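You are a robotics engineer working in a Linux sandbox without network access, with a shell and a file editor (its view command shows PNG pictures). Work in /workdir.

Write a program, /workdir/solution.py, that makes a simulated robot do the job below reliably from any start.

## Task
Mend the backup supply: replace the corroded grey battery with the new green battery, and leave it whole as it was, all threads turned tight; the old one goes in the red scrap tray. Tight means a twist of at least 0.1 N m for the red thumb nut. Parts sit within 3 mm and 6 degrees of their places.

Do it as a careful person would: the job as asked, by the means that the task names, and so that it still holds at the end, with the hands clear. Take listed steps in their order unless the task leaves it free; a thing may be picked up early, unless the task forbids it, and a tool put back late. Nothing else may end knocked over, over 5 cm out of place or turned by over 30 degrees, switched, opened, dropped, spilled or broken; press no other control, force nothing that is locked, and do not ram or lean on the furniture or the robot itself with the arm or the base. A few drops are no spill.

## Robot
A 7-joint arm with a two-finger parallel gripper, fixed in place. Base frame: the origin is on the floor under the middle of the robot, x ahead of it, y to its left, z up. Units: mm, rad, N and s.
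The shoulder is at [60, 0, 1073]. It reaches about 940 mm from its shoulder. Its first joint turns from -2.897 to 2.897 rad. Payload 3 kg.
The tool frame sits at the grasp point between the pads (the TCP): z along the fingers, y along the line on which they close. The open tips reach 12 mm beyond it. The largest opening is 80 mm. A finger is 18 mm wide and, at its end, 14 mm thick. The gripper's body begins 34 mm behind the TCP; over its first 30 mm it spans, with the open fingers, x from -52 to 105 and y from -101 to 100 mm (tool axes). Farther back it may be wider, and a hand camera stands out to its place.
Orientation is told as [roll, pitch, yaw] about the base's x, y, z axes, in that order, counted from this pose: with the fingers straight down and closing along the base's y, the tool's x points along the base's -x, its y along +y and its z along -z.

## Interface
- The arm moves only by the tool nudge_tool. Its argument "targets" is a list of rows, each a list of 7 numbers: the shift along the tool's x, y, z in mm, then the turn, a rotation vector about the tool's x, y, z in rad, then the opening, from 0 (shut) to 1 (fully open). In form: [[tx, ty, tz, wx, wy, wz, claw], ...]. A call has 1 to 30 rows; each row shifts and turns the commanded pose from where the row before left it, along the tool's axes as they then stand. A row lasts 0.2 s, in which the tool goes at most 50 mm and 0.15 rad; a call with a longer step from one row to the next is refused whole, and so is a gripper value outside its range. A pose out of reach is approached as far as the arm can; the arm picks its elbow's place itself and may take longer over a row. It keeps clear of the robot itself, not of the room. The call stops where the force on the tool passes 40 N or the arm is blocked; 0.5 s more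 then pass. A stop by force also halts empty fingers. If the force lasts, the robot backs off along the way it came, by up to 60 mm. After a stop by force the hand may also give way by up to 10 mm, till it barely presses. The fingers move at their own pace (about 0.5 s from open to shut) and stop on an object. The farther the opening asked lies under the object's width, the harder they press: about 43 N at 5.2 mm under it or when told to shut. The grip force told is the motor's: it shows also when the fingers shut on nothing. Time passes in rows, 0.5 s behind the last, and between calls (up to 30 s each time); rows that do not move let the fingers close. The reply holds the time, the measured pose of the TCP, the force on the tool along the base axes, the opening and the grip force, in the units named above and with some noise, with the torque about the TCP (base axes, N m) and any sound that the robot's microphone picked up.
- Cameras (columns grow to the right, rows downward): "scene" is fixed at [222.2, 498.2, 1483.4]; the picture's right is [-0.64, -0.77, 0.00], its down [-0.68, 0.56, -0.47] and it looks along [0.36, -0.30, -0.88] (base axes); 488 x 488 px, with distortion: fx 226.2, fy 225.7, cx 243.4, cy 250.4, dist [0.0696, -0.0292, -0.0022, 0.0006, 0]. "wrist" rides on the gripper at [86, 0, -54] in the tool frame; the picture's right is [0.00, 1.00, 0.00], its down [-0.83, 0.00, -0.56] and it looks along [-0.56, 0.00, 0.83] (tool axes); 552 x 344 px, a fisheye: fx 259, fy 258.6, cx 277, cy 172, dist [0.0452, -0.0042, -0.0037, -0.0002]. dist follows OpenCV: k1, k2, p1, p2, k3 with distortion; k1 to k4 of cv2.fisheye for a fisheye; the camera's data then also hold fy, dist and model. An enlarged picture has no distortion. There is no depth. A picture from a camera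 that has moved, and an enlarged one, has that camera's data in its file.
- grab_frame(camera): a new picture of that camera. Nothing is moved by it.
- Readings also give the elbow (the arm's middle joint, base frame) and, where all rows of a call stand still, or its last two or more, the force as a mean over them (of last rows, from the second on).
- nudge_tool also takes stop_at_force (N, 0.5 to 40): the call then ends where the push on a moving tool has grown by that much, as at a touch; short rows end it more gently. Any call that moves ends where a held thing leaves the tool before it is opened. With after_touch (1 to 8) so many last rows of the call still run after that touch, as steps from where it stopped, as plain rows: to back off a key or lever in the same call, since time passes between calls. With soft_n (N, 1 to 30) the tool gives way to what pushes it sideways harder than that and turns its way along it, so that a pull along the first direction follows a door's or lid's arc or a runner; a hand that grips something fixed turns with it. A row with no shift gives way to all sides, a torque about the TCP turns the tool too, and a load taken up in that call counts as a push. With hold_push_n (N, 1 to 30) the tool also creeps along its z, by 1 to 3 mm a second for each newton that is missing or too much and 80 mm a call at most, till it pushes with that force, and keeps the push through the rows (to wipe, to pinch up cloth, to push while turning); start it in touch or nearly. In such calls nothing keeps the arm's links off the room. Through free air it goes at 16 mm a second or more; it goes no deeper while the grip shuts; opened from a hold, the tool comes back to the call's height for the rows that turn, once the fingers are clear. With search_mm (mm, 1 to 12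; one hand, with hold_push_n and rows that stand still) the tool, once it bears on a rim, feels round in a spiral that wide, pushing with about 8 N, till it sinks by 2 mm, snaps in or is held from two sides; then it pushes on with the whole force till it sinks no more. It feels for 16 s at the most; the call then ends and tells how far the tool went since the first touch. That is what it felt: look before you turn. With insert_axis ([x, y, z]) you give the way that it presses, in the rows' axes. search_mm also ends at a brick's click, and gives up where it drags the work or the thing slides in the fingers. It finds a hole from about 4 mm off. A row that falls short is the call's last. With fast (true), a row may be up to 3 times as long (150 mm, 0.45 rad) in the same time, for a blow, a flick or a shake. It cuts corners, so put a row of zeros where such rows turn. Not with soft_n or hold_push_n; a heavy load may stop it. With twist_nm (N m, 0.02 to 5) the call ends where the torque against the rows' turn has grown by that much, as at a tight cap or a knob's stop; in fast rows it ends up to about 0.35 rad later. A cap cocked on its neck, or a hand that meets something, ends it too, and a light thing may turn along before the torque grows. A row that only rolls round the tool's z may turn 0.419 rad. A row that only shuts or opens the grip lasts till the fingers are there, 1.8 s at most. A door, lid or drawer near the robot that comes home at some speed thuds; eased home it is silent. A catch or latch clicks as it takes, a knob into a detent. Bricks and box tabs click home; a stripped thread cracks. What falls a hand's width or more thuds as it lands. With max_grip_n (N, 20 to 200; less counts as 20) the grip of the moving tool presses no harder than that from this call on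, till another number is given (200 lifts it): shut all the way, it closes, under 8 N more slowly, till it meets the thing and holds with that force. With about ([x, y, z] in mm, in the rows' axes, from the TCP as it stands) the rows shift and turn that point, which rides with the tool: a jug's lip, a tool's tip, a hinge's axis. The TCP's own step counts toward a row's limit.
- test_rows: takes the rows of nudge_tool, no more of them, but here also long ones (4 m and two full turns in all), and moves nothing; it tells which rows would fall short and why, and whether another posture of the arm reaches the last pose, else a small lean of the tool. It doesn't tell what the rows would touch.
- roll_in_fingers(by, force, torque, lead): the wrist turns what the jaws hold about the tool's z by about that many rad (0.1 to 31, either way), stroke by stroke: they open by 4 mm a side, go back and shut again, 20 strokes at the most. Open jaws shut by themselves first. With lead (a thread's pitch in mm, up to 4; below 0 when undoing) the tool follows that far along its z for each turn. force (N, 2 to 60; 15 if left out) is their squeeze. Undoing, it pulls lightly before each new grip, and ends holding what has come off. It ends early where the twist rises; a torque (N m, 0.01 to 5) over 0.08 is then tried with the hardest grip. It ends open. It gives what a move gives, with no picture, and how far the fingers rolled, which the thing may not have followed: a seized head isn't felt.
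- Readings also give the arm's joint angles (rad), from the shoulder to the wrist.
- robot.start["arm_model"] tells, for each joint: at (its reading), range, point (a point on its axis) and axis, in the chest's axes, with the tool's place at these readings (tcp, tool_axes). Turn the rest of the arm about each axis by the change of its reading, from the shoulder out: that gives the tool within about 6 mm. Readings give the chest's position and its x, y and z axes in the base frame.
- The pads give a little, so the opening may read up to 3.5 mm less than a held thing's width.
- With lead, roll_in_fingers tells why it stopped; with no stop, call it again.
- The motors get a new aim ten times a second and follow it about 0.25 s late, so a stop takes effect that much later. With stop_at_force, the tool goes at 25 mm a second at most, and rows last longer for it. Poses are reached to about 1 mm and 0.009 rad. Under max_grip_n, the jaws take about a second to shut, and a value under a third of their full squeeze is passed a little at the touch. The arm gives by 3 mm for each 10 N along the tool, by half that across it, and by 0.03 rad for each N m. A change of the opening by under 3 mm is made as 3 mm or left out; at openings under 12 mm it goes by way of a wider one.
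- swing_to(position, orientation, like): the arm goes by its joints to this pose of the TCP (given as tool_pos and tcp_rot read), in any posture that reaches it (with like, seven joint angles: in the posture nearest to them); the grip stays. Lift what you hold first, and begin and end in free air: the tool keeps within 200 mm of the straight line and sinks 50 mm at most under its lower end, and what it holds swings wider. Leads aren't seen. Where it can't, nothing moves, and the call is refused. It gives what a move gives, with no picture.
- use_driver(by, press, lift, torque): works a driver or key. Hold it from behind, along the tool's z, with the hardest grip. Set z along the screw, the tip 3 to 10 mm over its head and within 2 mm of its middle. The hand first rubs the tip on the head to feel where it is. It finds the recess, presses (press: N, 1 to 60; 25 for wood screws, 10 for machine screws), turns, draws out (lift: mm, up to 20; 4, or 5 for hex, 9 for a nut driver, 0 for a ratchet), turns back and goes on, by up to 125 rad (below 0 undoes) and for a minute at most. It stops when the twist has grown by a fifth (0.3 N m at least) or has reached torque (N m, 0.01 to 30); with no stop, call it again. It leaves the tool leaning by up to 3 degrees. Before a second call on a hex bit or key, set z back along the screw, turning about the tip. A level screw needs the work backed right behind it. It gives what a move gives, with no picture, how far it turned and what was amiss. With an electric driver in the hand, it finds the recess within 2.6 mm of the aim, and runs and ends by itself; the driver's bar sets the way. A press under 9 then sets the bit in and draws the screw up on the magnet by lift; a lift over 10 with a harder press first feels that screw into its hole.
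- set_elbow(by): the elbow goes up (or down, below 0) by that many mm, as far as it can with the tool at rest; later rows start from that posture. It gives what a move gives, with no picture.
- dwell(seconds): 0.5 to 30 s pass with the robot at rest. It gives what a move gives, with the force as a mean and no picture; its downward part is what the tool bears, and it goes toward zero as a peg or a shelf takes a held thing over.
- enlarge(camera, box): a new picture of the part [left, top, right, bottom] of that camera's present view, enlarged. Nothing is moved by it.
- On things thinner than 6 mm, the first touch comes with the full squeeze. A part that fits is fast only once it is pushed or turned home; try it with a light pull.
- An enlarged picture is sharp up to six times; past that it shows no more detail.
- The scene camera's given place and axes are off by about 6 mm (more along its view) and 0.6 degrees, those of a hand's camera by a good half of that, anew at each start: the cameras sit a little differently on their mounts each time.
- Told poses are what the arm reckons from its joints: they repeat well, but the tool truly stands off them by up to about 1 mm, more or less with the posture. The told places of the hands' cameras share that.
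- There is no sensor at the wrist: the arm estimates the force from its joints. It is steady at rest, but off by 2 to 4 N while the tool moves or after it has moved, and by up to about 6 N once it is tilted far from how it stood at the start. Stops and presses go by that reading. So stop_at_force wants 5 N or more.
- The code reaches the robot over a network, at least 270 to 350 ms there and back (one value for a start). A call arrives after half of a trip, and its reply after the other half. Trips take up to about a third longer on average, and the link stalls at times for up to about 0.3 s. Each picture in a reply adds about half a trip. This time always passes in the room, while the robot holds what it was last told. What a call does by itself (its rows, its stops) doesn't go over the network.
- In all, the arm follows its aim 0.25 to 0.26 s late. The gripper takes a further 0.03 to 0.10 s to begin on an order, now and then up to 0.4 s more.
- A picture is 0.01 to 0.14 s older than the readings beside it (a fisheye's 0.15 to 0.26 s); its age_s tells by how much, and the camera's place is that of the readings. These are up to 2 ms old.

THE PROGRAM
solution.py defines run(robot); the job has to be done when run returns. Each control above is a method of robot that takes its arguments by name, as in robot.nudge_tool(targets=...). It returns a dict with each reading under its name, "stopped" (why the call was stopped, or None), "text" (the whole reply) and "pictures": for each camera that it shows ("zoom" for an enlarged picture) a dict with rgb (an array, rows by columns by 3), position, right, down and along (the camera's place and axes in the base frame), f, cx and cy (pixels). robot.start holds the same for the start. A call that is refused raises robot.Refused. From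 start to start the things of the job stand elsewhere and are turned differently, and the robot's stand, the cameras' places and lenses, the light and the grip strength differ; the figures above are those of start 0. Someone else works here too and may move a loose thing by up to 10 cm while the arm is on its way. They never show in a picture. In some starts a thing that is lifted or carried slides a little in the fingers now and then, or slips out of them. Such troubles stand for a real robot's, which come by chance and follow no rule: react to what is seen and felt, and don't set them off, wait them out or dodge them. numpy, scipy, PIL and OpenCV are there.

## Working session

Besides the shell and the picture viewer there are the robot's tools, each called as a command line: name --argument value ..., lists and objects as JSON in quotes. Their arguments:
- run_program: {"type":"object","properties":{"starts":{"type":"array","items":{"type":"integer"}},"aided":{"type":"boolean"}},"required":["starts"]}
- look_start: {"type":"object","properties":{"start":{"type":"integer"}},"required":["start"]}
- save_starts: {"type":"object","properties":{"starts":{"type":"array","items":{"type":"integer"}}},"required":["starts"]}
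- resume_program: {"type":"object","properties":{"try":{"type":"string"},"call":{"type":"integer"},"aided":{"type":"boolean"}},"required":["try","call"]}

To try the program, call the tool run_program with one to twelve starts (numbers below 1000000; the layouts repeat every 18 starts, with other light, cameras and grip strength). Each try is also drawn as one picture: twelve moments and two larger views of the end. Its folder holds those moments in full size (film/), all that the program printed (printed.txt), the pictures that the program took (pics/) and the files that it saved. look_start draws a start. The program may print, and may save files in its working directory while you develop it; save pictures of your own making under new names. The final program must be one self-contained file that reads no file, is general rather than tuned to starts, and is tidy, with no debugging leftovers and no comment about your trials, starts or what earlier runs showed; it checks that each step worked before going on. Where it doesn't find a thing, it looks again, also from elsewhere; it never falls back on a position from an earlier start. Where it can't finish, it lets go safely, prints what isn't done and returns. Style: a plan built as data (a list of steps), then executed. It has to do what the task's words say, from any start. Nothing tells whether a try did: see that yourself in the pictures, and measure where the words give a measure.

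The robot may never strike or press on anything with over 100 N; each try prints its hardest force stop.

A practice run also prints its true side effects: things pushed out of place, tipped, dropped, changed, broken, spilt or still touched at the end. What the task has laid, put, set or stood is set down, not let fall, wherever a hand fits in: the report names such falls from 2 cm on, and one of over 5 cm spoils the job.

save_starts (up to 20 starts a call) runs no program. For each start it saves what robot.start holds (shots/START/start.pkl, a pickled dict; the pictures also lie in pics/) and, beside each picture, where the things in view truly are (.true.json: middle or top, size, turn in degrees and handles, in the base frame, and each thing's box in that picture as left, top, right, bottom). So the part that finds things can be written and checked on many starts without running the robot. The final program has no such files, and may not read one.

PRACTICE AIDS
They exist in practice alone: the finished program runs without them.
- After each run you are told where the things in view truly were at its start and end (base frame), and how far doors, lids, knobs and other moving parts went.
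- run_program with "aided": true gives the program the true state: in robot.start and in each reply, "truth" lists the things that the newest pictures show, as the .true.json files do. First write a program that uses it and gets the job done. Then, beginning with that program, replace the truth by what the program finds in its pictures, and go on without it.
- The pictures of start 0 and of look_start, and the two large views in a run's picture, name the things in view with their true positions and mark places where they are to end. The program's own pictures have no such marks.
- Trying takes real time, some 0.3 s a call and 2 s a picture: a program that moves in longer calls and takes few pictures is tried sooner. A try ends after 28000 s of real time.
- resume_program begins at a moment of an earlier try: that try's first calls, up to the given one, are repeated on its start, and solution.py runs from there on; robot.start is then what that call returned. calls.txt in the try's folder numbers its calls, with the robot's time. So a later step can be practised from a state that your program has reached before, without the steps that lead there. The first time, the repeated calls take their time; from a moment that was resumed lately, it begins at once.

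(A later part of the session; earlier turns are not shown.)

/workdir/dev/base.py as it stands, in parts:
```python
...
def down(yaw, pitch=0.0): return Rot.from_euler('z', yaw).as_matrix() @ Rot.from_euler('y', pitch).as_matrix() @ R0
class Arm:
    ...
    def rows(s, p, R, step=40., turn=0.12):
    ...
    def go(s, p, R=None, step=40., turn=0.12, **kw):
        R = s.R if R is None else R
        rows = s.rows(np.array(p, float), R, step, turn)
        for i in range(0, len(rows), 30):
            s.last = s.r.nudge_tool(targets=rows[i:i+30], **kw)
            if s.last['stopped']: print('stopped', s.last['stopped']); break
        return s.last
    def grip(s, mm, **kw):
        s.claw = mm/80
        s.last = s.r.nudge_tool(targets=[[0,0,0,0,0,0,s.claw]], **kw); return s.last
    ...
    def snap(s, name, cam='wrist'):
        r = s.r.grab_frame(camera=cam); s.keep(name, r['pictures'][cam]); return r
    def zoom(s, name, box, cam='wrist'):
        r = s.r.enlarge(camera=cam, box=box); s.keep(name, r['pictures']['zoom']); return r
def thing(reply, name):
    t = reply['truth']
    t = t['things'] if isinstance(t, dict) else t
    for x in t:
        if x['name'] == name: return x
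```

View /workdir/runs/003_start4/film.png

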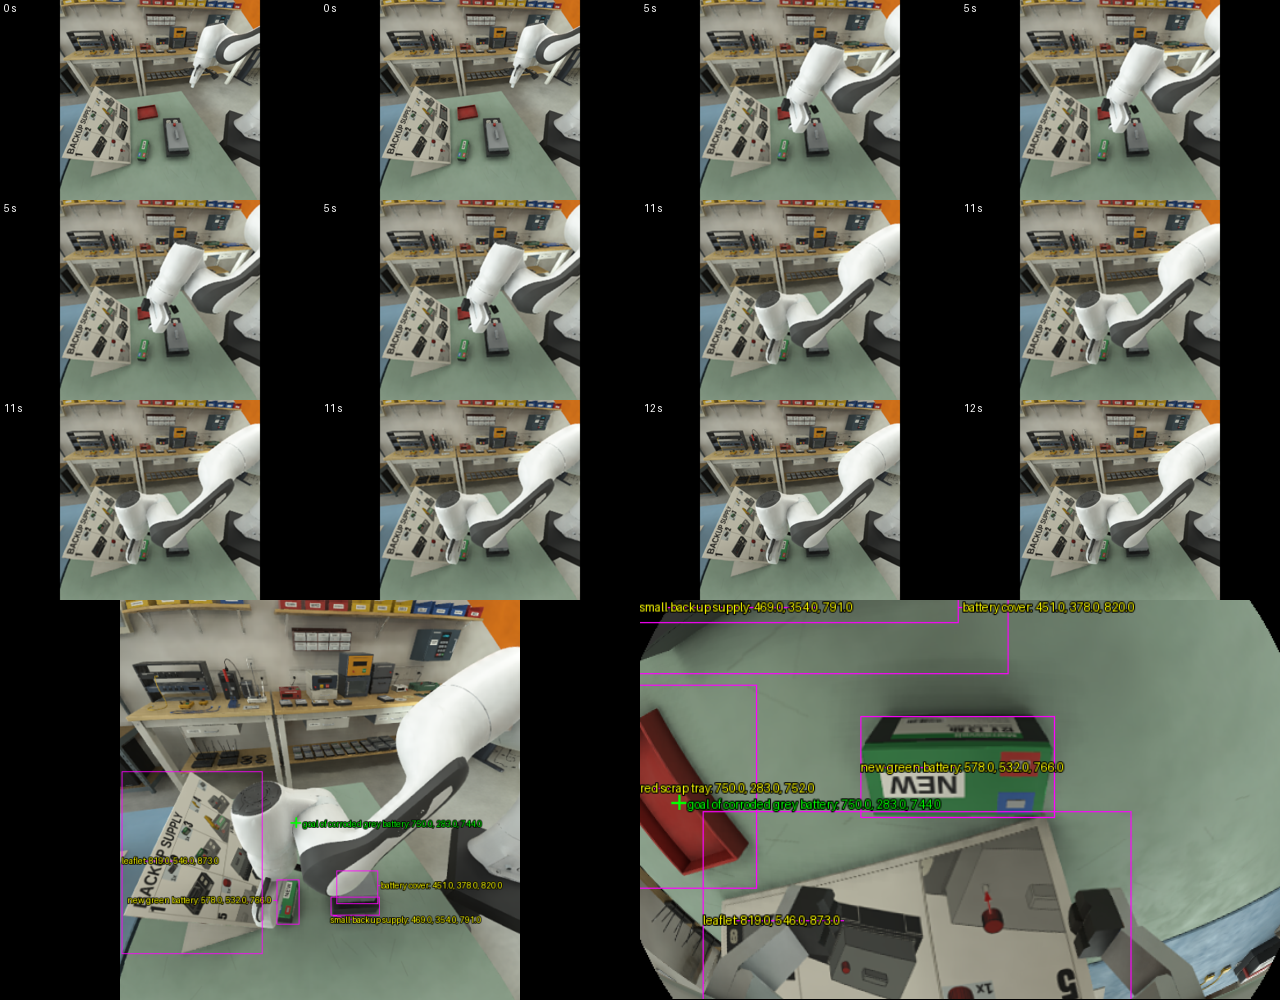

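```bash
cd /workdir/runs/003_start4; python3 -c "
import cv2, numpy as np
L=lambda n,s=1:cv2.resize(cv2.rotate(cv2.imread(n+'.png'),cv2.ROTATE_180),None,fx=s,fy=s,interpolation=cv2.INTER_CUBIC)
cv2.imwrite('/workdir/pics/a.png',np.hstack([L('card_z1',1.6),cv2.resize(cv2.imread('card_scene.png'),(883,883))]))
cv2.imwrite('/workdir/pics/b.png',np.vstack([np.hstack([L('sup_z'),L('bat_z')]),np.hstack([L('sup_w'),L('card_w')])]))
"
```

```text
(no output)
```

View /workdir/pics/a.png

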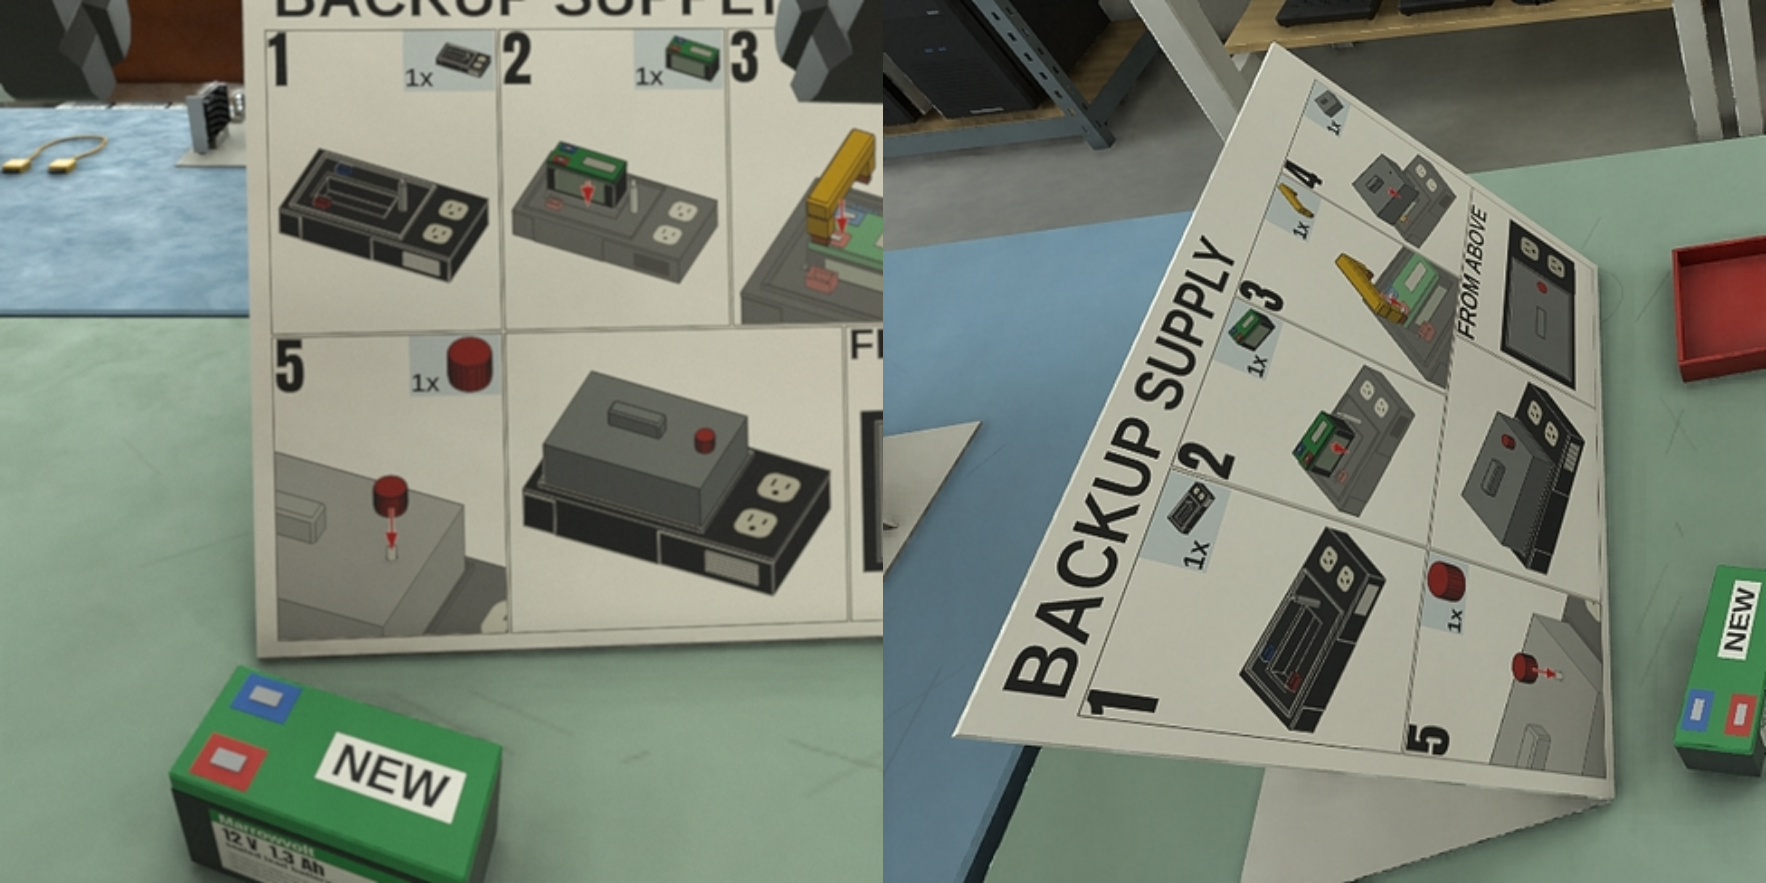

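View /workdir/pics/b.png

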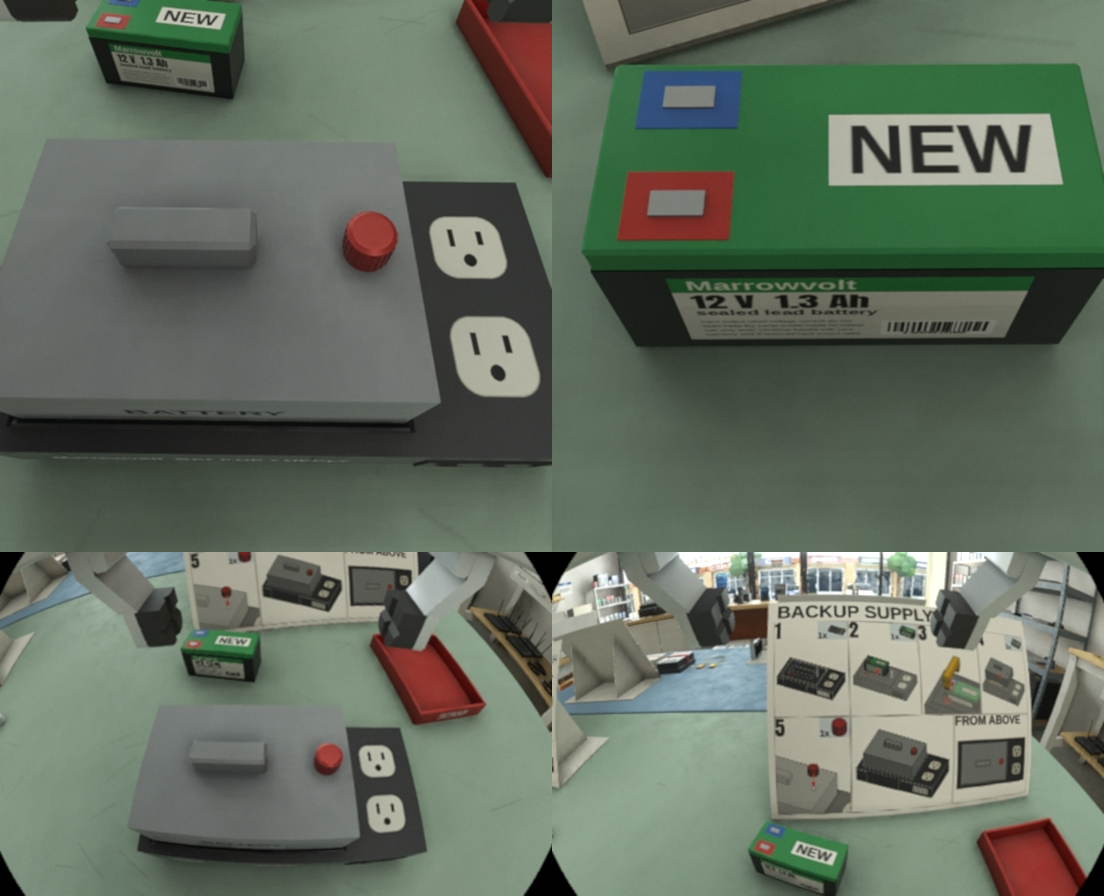

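```bash
cd /workdir; cat dev/base.py > solution.py; cat >> solution.py <<'EOF'
def run(robot):
    a = Arm(robot)
    nut = np.array(thing(robot.start,'red thumb nut')['centre']); sup = thing(robot.start,'small backup supply')
    yaw = np.radians(sup['yaw']+90)
    a.claw = 0.45
    r = a.go([nut[0], nut[1], 900], down(yaw)); print(r['text'])
    a.go([nut[0], nut[1], 900], down(yaw))
    a.snap('n0')
    r = a.go([nut[0], nut[1], 850], down(yaw), stop_at_force=8); print(r['text'])
    a.snap('n1')
    r = a.last = robot.roll_in_fingers(by=-31, lead=-1.0, force=20); print(r['text']); print(r.keys()); print(r['truth'])
    r = a.snap('n2'); print(r['truth'])
EOF
```

```text
(no output)
```

run_program --starts '[4]' --aided true

```text
start 4: the program ran to its end; ended at 73 s after 7 calls; force stops 0; side effects: none; picture: runs/004_start4/film.png
truly, at the start (base frame, mm): small backup supply middle [469.0, 354.0, 791.0], turned -54.0 degrees; new green battery middle [578.0, 532.0, 766.0], turned -64.0 degrees; battery cover middle [451.0, 378.0, 820.0], turned -54.0 degrees; red thumb nut middle [485.0, 332.0, 842.0], turned -54.0 degrees; red scrap tray top [750.0, 283.0, 744.0], turned 135.0 degrees; red scrap tray middle [750.0, 283.0, 752.0], turned -45.0 degrees
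truly, at the end (base frame, mm): small backup supply middle [469.0, 354.0, 791.0], turned -55.0 degrees; new green battery middle [578.0, 532.0, 766.0], turned -64.0 degrees; battery cover middle [451.0, 378.0, 820.0], turned -55.0 degrees; red thumb nut middle [484.0, 332.0, 845.0], turned 161.0 degrees; red scrap tray top [750.0, 283.0, 744.0], turned 135.0 degrees; red scrap tray middle [750.0, 283.0, 752.0], turned -45.0 degrees; leaflet middle [819.0, 546.0, 873.0], turned -42.0 degrees
3.1, 0.9]
mean force: [-1.14, -3.13, 0.92]
moment: [0.22, -0.13, -0.02]
width: 28.1
finger_force: 0.0
joint angles: [-0.304, 0.579, 0.949, 2.217, -0.77, 0.71, -3.456]
elbow: [284.3, 0.2, 1311.1]
chest position: [-0.2, -0.1, 1072.9]
chest axes: [[1.0, 0.0, 0.0], [0.0, 1.0, 0.0], [0.0, 0.0, 1.0]]
fingers rolled: -16.581
strokes: 6
dict_keys(['stopped', 'text', 't', 'tool_pos', 'tcp_rot', 'ft_force', 'mean force', 'moment', 'width', 'finger_force', 'joint angles', 'elbow', 'chest position', 'chest axes', 'fingers rolled', 'strokes', 'truth', 'pictures'])
[{'name': 'small backup supply', 'centre': [469.0, 354.0, 791.0], 'size': [240.0, 125.0, 103.0], 'yaw': -55.0, 'tilt': 0, 'foot_top_z': [740.0, 843.0]}, {'name': 'new green battery', 'centre': [578.0, 532.0, 766.0], 'size': [97.0, 43.0, 52.0], 'yaw': -64.0, 'tilt': 0, 'foot_top_z': [740.0, 792.0]}, {'name': 'battery cover', 'centre': [451.0, 378.0, 820.0], 'size': [150.0, 102.0, 65.0], 'yaw': -55.0, 'tilt': 0, 'foot_top_z': [788.0, 853.0]}, {'name': 'red thumb nut', 'centre': [484.0, 332.0, 845.0], 'size': [18.0, 18.0, 15.0], 'yaw': 161.0, 'tilt': 0, 'foot_top_z': [837.0, 852.0]}, {'name': 'red scrap tray', 'top': [750.0, 283.0, 744.0], 'size': [120.0, 150.0], 'yaw': 135.0}, {'name': 'red scrap tray', 'centre': [750.0, 283.0, 752.0],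 'size': [130.0, 160.0, 25.0], 'yaw': -45.0, 'tilt': 0, 'foot_top_z': [740.0, 765.0]}, {'name': 'leaflet', 'centre': [819.0, 546.0, 873.0], 'size': [420.0, 193.0, 265.0], 'yaw': -42.0, 'tilt': 0, 'foot_top_z': [740.0, 1005.0]}]
[{'name': 'small backup supply', 'centre': [469.0, 354.0, 791.0], 'size': [240.0, 125.0, 103.0], 'yaw': -55.0, 'tilt': 0, 'foot_top_z': [740.0, 843.0]}, {'name': 'new green battery', 'centre': [578.0, 532.0, 766.0], 'size': [97.0, 43.0, 52.0], 'yaw': -64.0, 'tilt': 0, 'foot_top_z': [740.0, 792.0]}, {'name': 'battery cover', 'centre': [451.0, 378.0, 820.0], 'size': [150.0, 102.0, 65.0], 'yaw': -55.0, 'tilt': 0, 'foot_top_z': [788.0, 853.0]}, {'name': 'red thumb nut', 'centre': [484.0, 332.0, 845.0], 'size': [18.0, 18.0, 15.0], 'yaw': 161.0, 'tilt': 0, 'foot_top_z': [837.0, 852.0]}, {'name': 'red scrap tray', 'top': [750.0, 283.0, 744.0], 'size': [120.0, 150.0], 'yaw': 135.0}, {'name': 'red scrap tray', 'centre': [750.0, 283.0, 752.0], 'size': [130.0, 160.0, 25.0], 'yaw': -45.0, 'tilt': 0, 'foot_top_z': [740.0, 765.0]}, {'name': 'leaflet', 'centre': [819.0, 546.0, 873.0], 'size': [420.0, 193.0, 265.0], 'yaw': -42.0, 'tilt': 0, 'foot_top_z': [740.0, 1005.0]}]
```

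```bash
cd /workdir/runs/004_start4; cat printed.txt | cut -c1-400; cat calls.txt; python3 -c "
import cv2, numpy as np
L=lambda n,s=1:cv2.resize(cv2.rotate(cv2.imread(n+'.png'),cv2.ROTATE_180),None,fx=s,fy=s,interpolation=cv2.INTER_CUBIC)
cv2.imwrite('/workdir/pics/a.png',np.vstack([L('n0',1.5),L('n1',1.5),L('n2',1.5)]))
"
```

```text
t: 2.3
tool_pos: [485.1, 332.0, 900.1]
tcp_rot: [0.001, 0.0, 0.627]
ft_force: [1.2, -1.8, -0.8]
moment: [0.02, 0.11, -0.05]
width: 36.0
finger_force: 0.1
joint angles: [0.422, 0.237, 0.239, 2.257, -0.089, 0.656, 0.099]
elbow: [191.1, 80.1, 1361.0]
joints allow a turn about the tool's z of: [2.094, -4.363]
chest position: [-0.3, -0.2, 1072.9]
chest axes: [[1.0, 0.0001, 0.0001], [-0.0001, 1.0, 0.0001], [-0.0001, -0.0001, 1.0]]
t: 6.7
tool_pos: [484.3, 331.9, 849.3]
tcp_rot: [0.001, 0.0, 0.627]
ft_force: [-1.7, -2.1, 0.5]
moment: [0.2, -0.18, 0.0]
width: 36.0
finger_force: 0.1
joint angles: [0.44, 0.347, 0.215, 2.262, -0.138, 0.545, 0.134]
elbow: [218.2, 94.2, 1343.0]
joints allow a turn about the tool's z of: [2.793, -4.363]
chest position: [-0.2, -0.1, 1072.9]
chest axes: [[1.0, 0.0, 0.0], [0.0, 1.0, 0.0], [0.0, 0.0, 1.0]]
t: 71.9
tool_pos: [484.4, 332.2, 851.8]
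tcp_rot: [0.01, -0.003, -1.637]
ft_force: [-1.3, -3.1, 0.9]
mean force: [-1.14, -3.13, 0.92]
moment: [0.22, -0.13, -0.02]
width: 28.1
finger_force: 0.0
joint angles: [-0.304, 0.579, 0.949, 2.217, -0.77, 0.71, -3.456]
elbow: [284.3, 0.2, 1311.1]
chest position: [-0.2, -0.1, 1072.9]
chest axes: [[1.0, 0.0, 0.0], [0.0, 1.0, 0.0], [0.0, 0.0, 1.0]]
fingers rolled: -16.581
strokes: 6
dict_keys(['stopped', 'text', 't', 'tool_pos', 'tcp_rot', 'ft_force', 'mean force', 'moment', 'width', 'finger_force', 'joint angles', 'elbow', 'chest position', 'chest axes', 'fingers rolled', 'strokes', 'truth', 'pictures'])
[{'name': 'small backup supply', 'centre': [469.0, 354.0, 791.0], 'size': [240.0, 125.0, 103.0], 'yaw': -55.0, 'tilt': 0, 'foot_top_z': [740.0, 843.0]}, {'name': 'new green battery', 'centre': [578.0, 532.0, 766.0], 'size': [97.0, 43.0, 52.0], 'yaw': -64.0, 'tilt': 0, 'foot_top_z': [740.0, 792.0]}, {'name': 'battery cover', 'centre': [451.0, 378.0, 820.0], 'size': [150.0, 102.0, 65.0], 'yaw': -55.
[{'name': 'small backup supply', 'centre': [469.0, 354.0, 791.0], 'size': [240.0, 125.0, 103.0], 'yaw': -55.0, 'tilt': 0, 'foot_top_z': [740.0, 843.0]}, {'name': 'new green battery', 'centre': [578.0, 532.0, 766.0], 'size': [97.0, 43.0, 52.0], 'yaw': -64.0, 'tilt': 0, 'foot_top_z': [740.0, 792.0]}, {'name': 'battery cover', 'centre': [451.0, 378.0, 820.0], 'size': [150.0, 102.0, 65.0], 'yaw': -55.
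1 2.3 s nudge_tool
2 3.3 s nudge_tool
3 3.7 s grab_frame
4 6.7 s nudge_tool
5 7.1 s grab_frame
6 71.9 s roll_in_fingers
7 72.2 s grab_frame
```

View /workdir/pics/a.png

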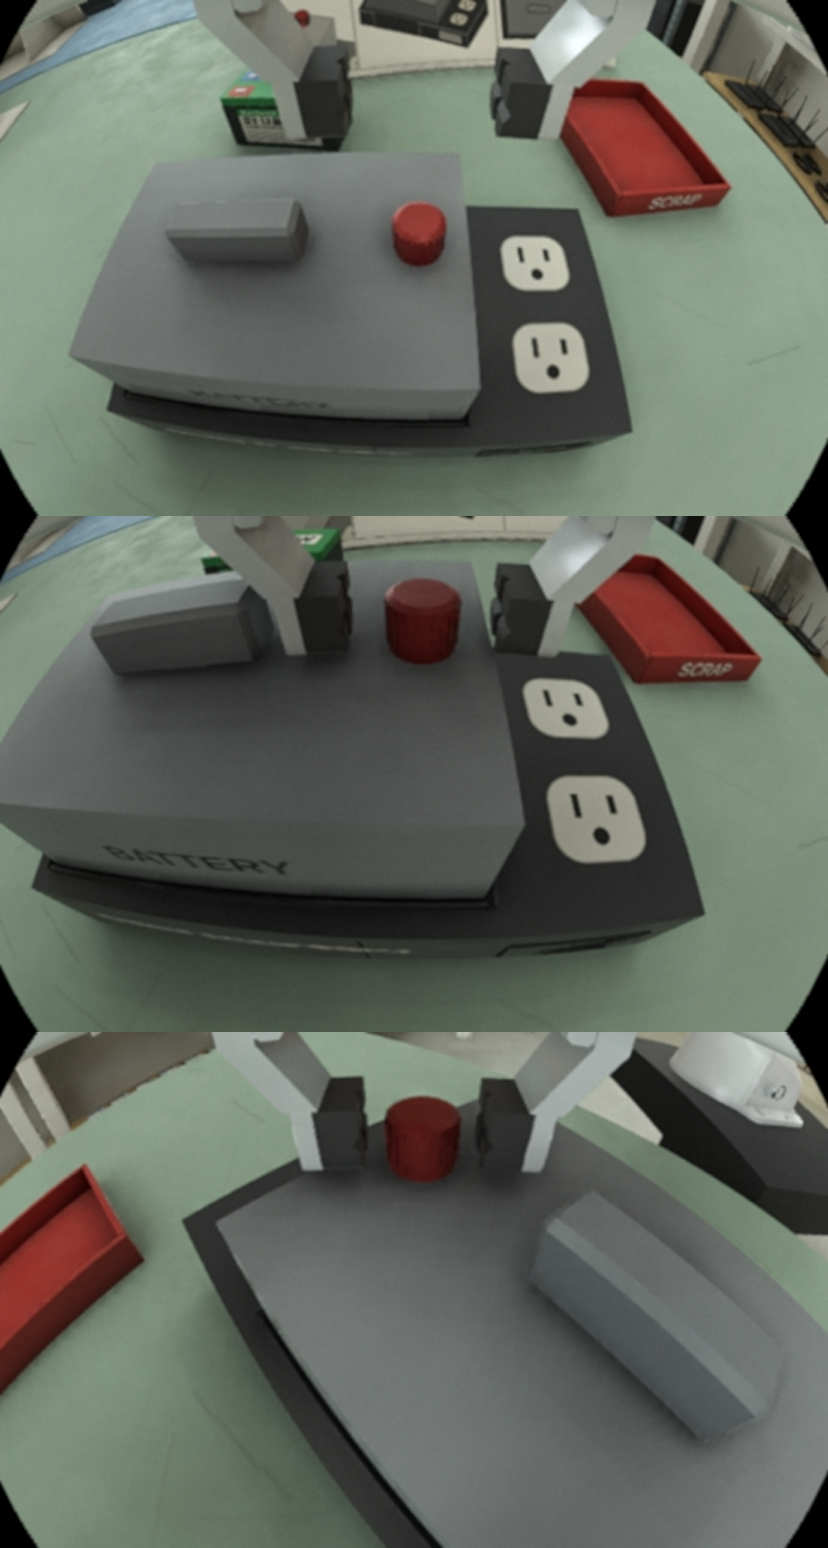

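```bash
cd /workdir; cat dev/base.py > solution.py; cat >> solution.py <<'EOF'
def brief(r):
    return {k:v for k,v in r.items() if k not in ('text','truth','pictures','chest position','chest axes','elbow')}
def run(robot):
    a = Arm(robot)
    for i in range(4):
        r = a.last = robot.roll_in_fingers(by=-31, lead=-1.0, force=20); print(brief(r)); print(thing(r,'red thumb nut'))
        if r['stopped'] or r['width'] < 22: break
    print(r['text'])
    r = a.snap('n2'); print(thing(r,'red thumb nut'))
EOF
```

```text
(no output)
```

resume_program --try "runs/004_start4" --call 7 --aided true

```text
start 4: the program ran to its end; ended at 173 s after 3 calls; force stops 0; side effects: wups nut is still touched; picture: runs/005_start4/film.png
truly, at the start (base frame, mm): small backup supply middle [469.0, 354.0, 791.0], turned -54.0 degrees; new green battery middle [578.0, 532.0, 766.0], turned -64.0 degrees; battery cover middle [451.0, 378.0, 820.0], turned -54.0 degrees; red thumb nut middle [485.0, 332.0, 842.0], turned -54.0 degrees; red scrap tray top [750.0, 283.0, 744.0], turned 135.0 degrees; red scrap tray middle [750.0, 283.0, 752.0], turned -45.0 degrees
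truly, at the end (base frame, mm): small backup supply middle [469.0, 354.0, 791.0], turned -55.0 degrees; new green battery middle [578.0, 532.0, 766.0], turned -64.0 degrees; battery cover middle [451.0, 378.0, 820.0], turned -55.0 degrees; red thumb nut middle [484.0, 332.0, 853.0], turned -18.0 degrees; red scrap tray top [750.0, 283.0, 744.0], turned 135.0 degrees; red scrap tray middle [750.0, 283.0, 752.0], turned -45.0 degrees; leaflet middle [819.0, 546.0, 873.0], turned -42.0 degrees
{'stopped': None, 't': 142.5, 'tool_pos': [484.5, 332.0, 854.1], 'tcp_rot': [0.005, 0.011, -1.623], 'ft_force': [0.6, -2.9, -0.2], 'mean force': [0.6, -2.94, -0.12], 'moment': [0.24, -0.07, -0.02], 'width': 28.1, 'finger_force': 0.1, 'joint angles': [-0.337, 0.593, 0.977, 2.222, -0.78, 0.71, -3.47], 'fingers rolled': -15.708, 'strokes': 6}
{'name': 'red thumb nut', 'centre': [484.0, 332.0, 847.0], 'size': [18.0, 18.0, 15.0], 'yaw': -18.0, 'tilt': 0, 'foot_top_z': [839.0, 854.0]}
{'stopped': 'it has come off its thread and is still held', 't': 172.3, 'tool_pos': [484.2, 331.5, 860.2], 'tcp_rot': [0.0, 0.012, -1.627], 'ft_force': [-0.1, -3.2, -0.5], 'moment': [0.37, -0.03, 0.01], 'width': 17.1, 'finger_force': 21.0, 'joint angles': [-0.361, 0.59, 1.005, 2.222, -0.77, 0.724, -3.477], 'fingers rolled': -6.283, 'strokes': 3}
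{'name': 'red thumb nut', 'centre': [484.0, 332.0, 853.0], 'size': [18.0, 18.0, 15.0], 'yaw': -18.0, 'tilt': 0, 'foot_top_z': [846.0, 861.0]}
t: 172.3
tool_pos: [484.2, 331.5, 860.2]
tcp_rot: [0.0, 0.012, -1.627]
ft_force: [-0.1, -3.2, -0.5]
moment: [0.37, -0.03, 0.01]
width: 17.1
finger_force: 21.0
joint angles: [-0.361, 0.59, 1.005, 2.222, -0.77, 0.724, -3.477]
elbow: [283.1, -10.1, 1311.0]
chest position: [-0.2, -0.1, 1072.9]
chest axes: [[1.0, 0.0, 0.0], [0.0, 1.0, 0.0], [0.0, 0.0, 1.0]]
fingers rolled: -6.283
strokes: 3
stopped: it has come off its thread and is still held
{'name': 'red thumb nut', 'centre': [484.0, 332.0, 853.0], 'size': [18.0, 18.0, 15.0], 'yaw': -18.0, 'tilt': 0, 'foot_top_z': [846.0, 861.0]}
```

```bash
cd /workdir; cat >> dev/base.py <<'EOF'
def brief(r):
    return {k:v for k,v in r.items() if k not in ('text','truth','pictures','chest position','chest axes','elbow','joint angles')}
def show(r, *names):
    for x in r['truth']:
        if not names or any(n in x['name'] for n in names): print('   ', x)
EOF
cat dev/base.py > solution.py; cat >> solution.py <<'EOF'
def run(robot):
    a = Arm(robot); a.claw = 0
    a.go(a.p+[0,0,50]); a.snap('m0')
    yaw = np.radians(35.3)
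    a.go([450,590,910], down(yaw)); 
    r = a.go([450,590,765], down(yaw)); print(brief(r))
    r = a.go([450,590,745], down(yaw), step=2, stop_at_force=6); print(brief(r))
    r = a.grip(40); print(brief(r)); 
    a.go(a.p+[0,0,40]); r=a.snap('m1'); show(r,'nut')
    a.go([450,590,920], down(yaw))
    a.go([484,332,900], down(yaw)); a.snap('stud'); a.zoom('stud_z',[227,130,327,230])
    a.go([451,378,900], down(yaw-np.pi/2)); a.snap('m2')
    r = a.go([451,378,850], down(yaw-np.pi/2), stop_at_force=8); print(brief(r))
    r = a.grip(0); print(brief(r)); a.snap('m3')
    r = a.go([451,378,930], step=15); print(brief(r)); r=a.snap('m4'); show(r)
    print(brief(robot.dwell(seconds=0.5)))
    r = a.go([310,570,930]); r=a.go([310,570,820]); 
    r = a.go([310,570,790], step=2, stop_at_force=8); print(brief(r))
    r = a.grip(50); a.go(a.p+[0,0,130])
    a.go([469,354,930], down(yaw)); r=a.snap('in0'); show(r)
    a.zoom('in0_z',[130,30,400,300])
EOF
```

```text
(no output)
```

resume_program --try "runs/005_start4" --call 10 --aided true

```text
start 4: the program ran to its end; ended at 229 s after 32 calls; force stops 0; side effects: none; picture: runs/006_start4/film.png
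truly, at the start (base frame, mm): small backup supply middle [469.0, 354.0, 791.0], turned -54.0 degrees; new green battery middle [578.0, 532.0, 766.0], turned -64.0 degrees; battery cover middle [451.0, 378.0, 820.0], turned -54.0 degrees; red thumb nut middle [485.0, 332.0, 842.0], turned -54.0 degrees; red scrap tray top [750.0, 283.0, 744.0], turned 135.0 degrees; red scrap tray middle [750.0, 283.0, 752.0], turned -45.0 degrees
truly, at the end (base frame, mm): small backup supply middle [469.0, 354.0, 791.0], turned -55.0 degrees; new green battery middle [578.0, 532.0, 766.0], turned -64.0 degrees; battery cover middle [451.0, 378.0, 820.0], turned -55.0 degrees; red thumb nut middle [574.0, 432.0, 749.0], turned -89.0 degrees; red scrap tray top [750.0, 283.0, 744.0], turned 135.0 degrees
.3, "joints allow a turn about the tool's z of": [5.76, 0.0]}
{'stopped': None, 't': 213.1, 'tool_pos': [450.7, 377.6, 930.1], 'tcp_rot': [0.073, -0.049, -1.117], 'ft_force': [0.8, -1.4, 0.4], 'moment': [0.17, 0.08, 0.0], 'width': 0.0, 'finger_force': 31.8, "joints allow a turn about the tool's z of": [6.109, 0.0]}
    {'name': 'small backup supply', 'centre': [469.0, 354.0, 791.0], 'size': [240.0, 125.0, 103.0], 'yaw': -55.0, 'tilt': 0, 'foot_top_z': [740.0, 843.0]}
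    {'name': 'new green battery', 'centre': [578.0, 532.0, 766.0], 'size': [97.0, 43.0, 52.0], 'yaw': -64.0, 'tilt': 0, 'foot_top_z': [740.0, 792.0]}
    {'name': 'battery cover', 'centre': [451.0, 378.0, 820.0], 'size': [150.0, 102.0, 65.0], 'yaw': -55.0, 'tilt': 0, 'foot_top_z': [788.0, 853.0]}
    {'name': 'red thumb nut', 'centre': [574.0, 432.0, 749.0], 'size': [18.0, 18.0, 15.0], 'yaw': -89.0, 'tilt': 90, 'foot_top_z': [736.0, 762.0]}
    {'name': 'red scrap tray', 'top': [750.0, 283.0, 744.0], 'size': [120.0, 150.0], 'yaw': 135.0}
    {'name': 'red scrap tray', 'centre': [750.0, 283.0, 752.0], 'size': [130.0, 160.0, 25.0], 'yaw': -45.0, 'tilt': 0, 'foot_top_z': [740.0, 765.0]}
    {'name': 'leaflet', 'centre': [819.0, 546.0, 873.0], 'size': [420.0, 193.0, 265.0], 'yaw': -42.0, 'tilt': 0, 'foot_top_z': [740.0, 1005.0]}
{'stopped': None, 't': 215.0, 'tool_pos': [450.8, 377.8, 929.9], 'tcp_rot': [0.071, -0.047, -1.117], 'ft_force': [0.6, -1.4, 0.4], 'mean force': [0.61, -1.37, 0.4], 'moment': [0.17, 0.07, 0.01], 'width': 0.0, 'finger_force': 31.3}
{'stopped': None, 't': 222.6, 'tool_pos': [309.4, 569.8, 791.5], 'tcp_rot': [0.072, -0.047, -1.117], 'ft_force': [-0.4, -3.1, 1.3], 'moment': [0.31, 0.02, -0.04], 'width': 0.0, 'finger_force': 32.4, "joints allow a turn about the tool's z of": [5.236, -0.349]}
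    {'name': 'small backup supply', 'centre': [469.0, 354.0, 791.0], 'size': [240.0, 125.0, 103.0], 'yaw': -55.0, 'tilt': 0, 'foot_top_z': [740.0, 843.0]}
    {'name': 'new green battery', 'centre': [578.0, 532.0, 766.0], 'size': [97.0, 43.0, 52.0], 'yaw': -64.0, 'tilt': 0, 'foot_top_z': [740.0, 792.0]}
    {'name': 'battery cover', 'centre': [451.0, 378.0, 820.0], 'size': [150.0, 102.0, 65.0], 'yaw': -55.0, 'tilt': 0, 'foot_top_z': [788.0, 853.0]}
    {'name': 'red thumb nut', 'centre': [574.0, 432.0, 749.0], 'size': [18.0, 18.0, 15.0], 'yaw': -89.0, 'tilt': 90, 'foot_top_z': [736.0, 762.0]}
    {'name': 'red scrap tray', 'top': [750.0, 283.0, 744.0], 'size': [120.0, 150.0], 'yaw': 135.0}
```

```bash
cd /workdir/runs/006_start4; cat printed.txt | cut -c1-400; cat calls.txt; cat > /workdir/dev/mont.py <<'EOF'
import cv2, numpy as np, sys
# usage: mont.py out cols scale files...
out, cols, sc = sys.argv[1], int(sys.argv[2]), float(sys.argv[3])
ims=[]
for n in sys.argv[4:]:
    im=cv2.imread(n if n.endswith('.png') else n+'.png')
    if im is None: print('missing',n); continue
    if 'scene' not in n and 'film' not in n: im=cv2.rotate(im,cv2.ROTATE_180)
    im=cv2.resize(im,None,fx=sc,fy=sc,interpolation=cv2.INTER_CUBIC if sc>1 else cv2.INTER_AREA)
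    cv2.putText(im,n[-34:],(5,im.shape[0]-6),0,0.5,(0,255,255),1)
    ims.append(im)
W=max(i.shape[1] for i in ims); rows=[]
for k in range(0,len(ims),cols):
    g=ims[k:k+cols]; H=max(i.shape[0] for i in g)
    row=np.zeros((H,W*cols,3),np.uint8)
    for j,i in enumerate(g): row[:i.shape[0],j*W:j*W+i.shape[1]]=i
    rows.append(row)
cv2.imwrite('/workdir/pics/'+out+'.png',np.vstack(rows))
EOF
python3 /workdir/dev/mont.py a 3 1 m0 m1 stud m2 m3 m4 stud_z
```

```text
{'stopped': None, 't': 177.9, 'tool_pos': [474.3, 392.8, 910.2], 'tcp_rot': [0.007, 0.005, -1.101], 'ft_force': [-0.1, -1.9, 0.6], 'moment': [0.13, -0.01, 0.02], 'width': 16.8, 'finger_force': 41.2, 'out of reach, approached as far as the arm can': 'row 1 (row 1: joint 2, 7 at its end (1 is at the shoulder); short by 16.0 mm and 0.122 rad)', "joints allow a turn about the tool's z of": [5.585, 0.0
{'stopped': None, 't': 200.8, 'tool_pos': [504.3, 400.2, 868.8], 'tcp_rot': [0.066, -0.049, -1.124], 'ft_force': [-0.9, -3.5, -0.6], 'moment': [0.3, -0.06, -0.06], 'width': 16.8, 'finger_force': 41.3, 'out of reach, approached as far as the arm can': 'row 7 (row 7: joint 7 at its end (1 is at the shoulder); short by 3.0 mm and 0.017 rad)', "joints allow a turn about the tool's z of": [5.76, 0.0]}
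{'stopped': None, 't': 202.0, 'tool_pos': [504.4, 399.9, 869.0], 'tcp_rot': [0.072, -0.047, -1.117], 'ft_force': [0.6, -3.0, -0.8], 'mean force': [0.13, -3.0, -0.85], 'moment': [0.13, 0.1, -0.12], 'width': 40.0, 'finger_force': 0.1, "joints allow a turn about the tool's z of": [5.76, 0.0], 'heard': 'thud'}
    {'name': 'red thumb nut', 'centre': [574.0, 432.0, 749.0], 'size': [18.0, 18.0, 15.0], 'yaw': -89.0, 'tilt': 90, 'foot_top_z': [736.0, 762.0]}
{'stopped': None, 't': 209.5, 'tool_pos': [501.8, 399.4, 889.4], 'tcp_rot': [0.072, -0.047, -1.117], 'ft_force': [0.6, -3.3, 0.1], 'moment': [0.36, 0.01, -0.02], 'width': 40.0, 'finger_force': 0.0, 'out of reach, approached as far as the arm can': 'row 1 (row 1: joint 7 at its end (1 is at the shoulder); short by 33.0 mm and 0.087 rad)', "joints allow a turn about the tool's z of": [5.76, 0.0]}
{'stopped': None, 't': 210.8, 'tool_pos': [501.7, 399.3, 889.3], 'tcp_rot': [0.072, -0.047, -1.117], 'ft_force': [0.6, -3.2, 0.4], 'mean force': [0.56, -3.32, 0.26], 'moment': [0.36, 0.01, -0.03], 'width': 0.0, 'finger_force': 31.3, "joints allow a turn about the tool's z of": [5.76, 0.0]}
{'stopped': None, 't': 213.1, 'tool_pos': [450.7, 377.6, 930.1], 'tcp_rot': [0.073, -0.049, -1.117], 'ft_force': [0.8, -1.4, 0.4], 'moment': [0.17, 0.08, 0.0], 'width': 0.0, 'finger_force': 31.8, "joints allow a turn about the tool's z of": [6.109, 0.0]}
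    {'name': 'small backup supply', 'centre': [469.0, 354.0, 791.0], 'size': [240.0, 125.0, 103.0], 'yaw': -55.0, 'tilt': 0, 'foot_top_z': [740.0, 843.0]}
    {'name': 'new green battery', 'centre': [578.0, 532.0, 766.0], 'size': [97.0, 43.0, 52.0], 'yaw': -64.0, 'tilt': 0, 'foot_top_z': [740.0, 792.0]}
    {'name': 'battery cover', 'centre': [451.0, 378.0, 820.0], 'size': [150.0, 102.0, 65.0], 'yaw': -55.0, 'tilt': 0, 'foot_top_z': [788.0, 853.0]}
    {'name': 'red thumb nut', 'centre': [574.0, 432.0, 749.0], 'size': [18.0, 18.0, 15.0], 'yaw': -89.0, 'tilt': 90, 'foot_top_z': [736.0, 762.0]}
    {'name': 'red scrap tray', 'top': [750.0, 283.0, 744.0], 'size': [120.0, 150.0], 'yaw': 135.0}
    {'name': 'red scrap tray', 'centre': [750.0, 283.0, 752.0], 'size': [130.0, 160.0, 25.0], 'yaw': -45.0, 'tilt': 0, 'foot_top_z': [740.0, 765.0]}
    {'name': 'leaflet', 'centre': [819.0, 546.0, 873.0], 'size': [420.0, 193.0, 265.0], 'yaw': -42.0, 'tilt': 0, 'foot_top_z': [740.0, 1005.0]}
{'stopped': None, 't': 215.0, 'tool_pos': [450.8, 377.8, 929.9], 'tcp_rot': [0.071, -0.047, -1.117], 'ft_force': [0.6, -1.4, 0.4], 'mean force': [0.61, -1.37, 0.4], 'moment': [0.17, 0.07, 0.01], 'width': 0.0, 'finger_force': 31.3}
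{'stopped': None, 't': 222.6, 'tool_pos': [309.4, 569.8, 791.5], 'tcp_rot': [0.072, -0.047, -1.117], 'ft_force': [-0.4, -3.1, 1.3], 'moment': [0.31, 0.02, -0.04], 'width': 0.0, 'finger_force': 32.4, "joints allow a turn about the tool's z of": [5.236, -0.349]}
    {'name': 'small backup supply', 'centre': [469.0, 354.0, 791.0], 'size': [240.0, 125.0, 103.0], 'yaw': -55.0, 'tilt': 0, 'foot_top_z': [740.0, 843.0]}
    {'name': 'new green battery', 'centre': [578.0, 532.0, 766.0], 'size': [97.0, 43.0, 52.0], 'yaw': -64.0, 'tilt': 0, 'foot_top_z': [740.0, 792.0]}
    {'name': 'battery cover', 'centre': [451.0, 378.0, 820.0], 'size': [150.0, 102.0, 65.0], 'yaw': -55.0, 'tilt': 0, 'foot_top_z': [788.0, 853.0]}
    {'name': 'red thumb nut', 'centre': [574.0, 432.0, 749.0], 'size': [18.0, 18.0, 15.0], 'yaw': -89.0, 'tilt': 90, 'foot_top_z': [736.0, 762.0]}
    {'name': 'red scrap tray', 'top': [750.0, 283.0, 744.0], 'size': [120.0, 150.0], 'yaw': 135.0}
1 2.3 s nudge_tool
2 3.3 s nudge_tool
3 3.7 s grab_frame
4 6.7 s nudge_tool
5 7.1 s grab_frame
6 71.9 s roll_in_fingers
7 72.2 s grab_frame
8 142.5 s roll_in_fingers
9 172.3 s roll_in_fingers
10 172.6 s grab_frame
11 174.1 s nudge_tool
12 174.4 s grab_frame
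13 176.9 s nudge_tool
14 177.9 s nudge_tool
15 183.6 s nudge_tool
16 187.7 s nudge_tool
17 194.5 s nudge_tool
18 198.6 s nudge_tool
19 200.8 s nudge_tool
20 202.0 s nudge_tool
21 203.1 s nudge_tool
22 203.5 s grab_frame
23 204.7 s nudge_tool
24 205.8 s nudge_tool
25 206.2 s grab_frame
26 206.7 s enlarge
27 207.9 s nudge_tool
28 208.3 s grab_frame
29 209.5 s nudge_tool
30 210.8 s nudge_tool
31 211.1 s grab_frame
32 213.1 s nudge_tool
33 213.5 s grab_frame
34 215.0 s dwell
35 217.1 s nudge_tool
36 218.7 s nudge_tool
37 222.6 s nudge_tool
38 224.0 s nudge_tool
39 225.7 s nudge_tool
40 227.3 s nudge_tool
41 227.6 s grab_frame
42 228.2 s enlarge
```

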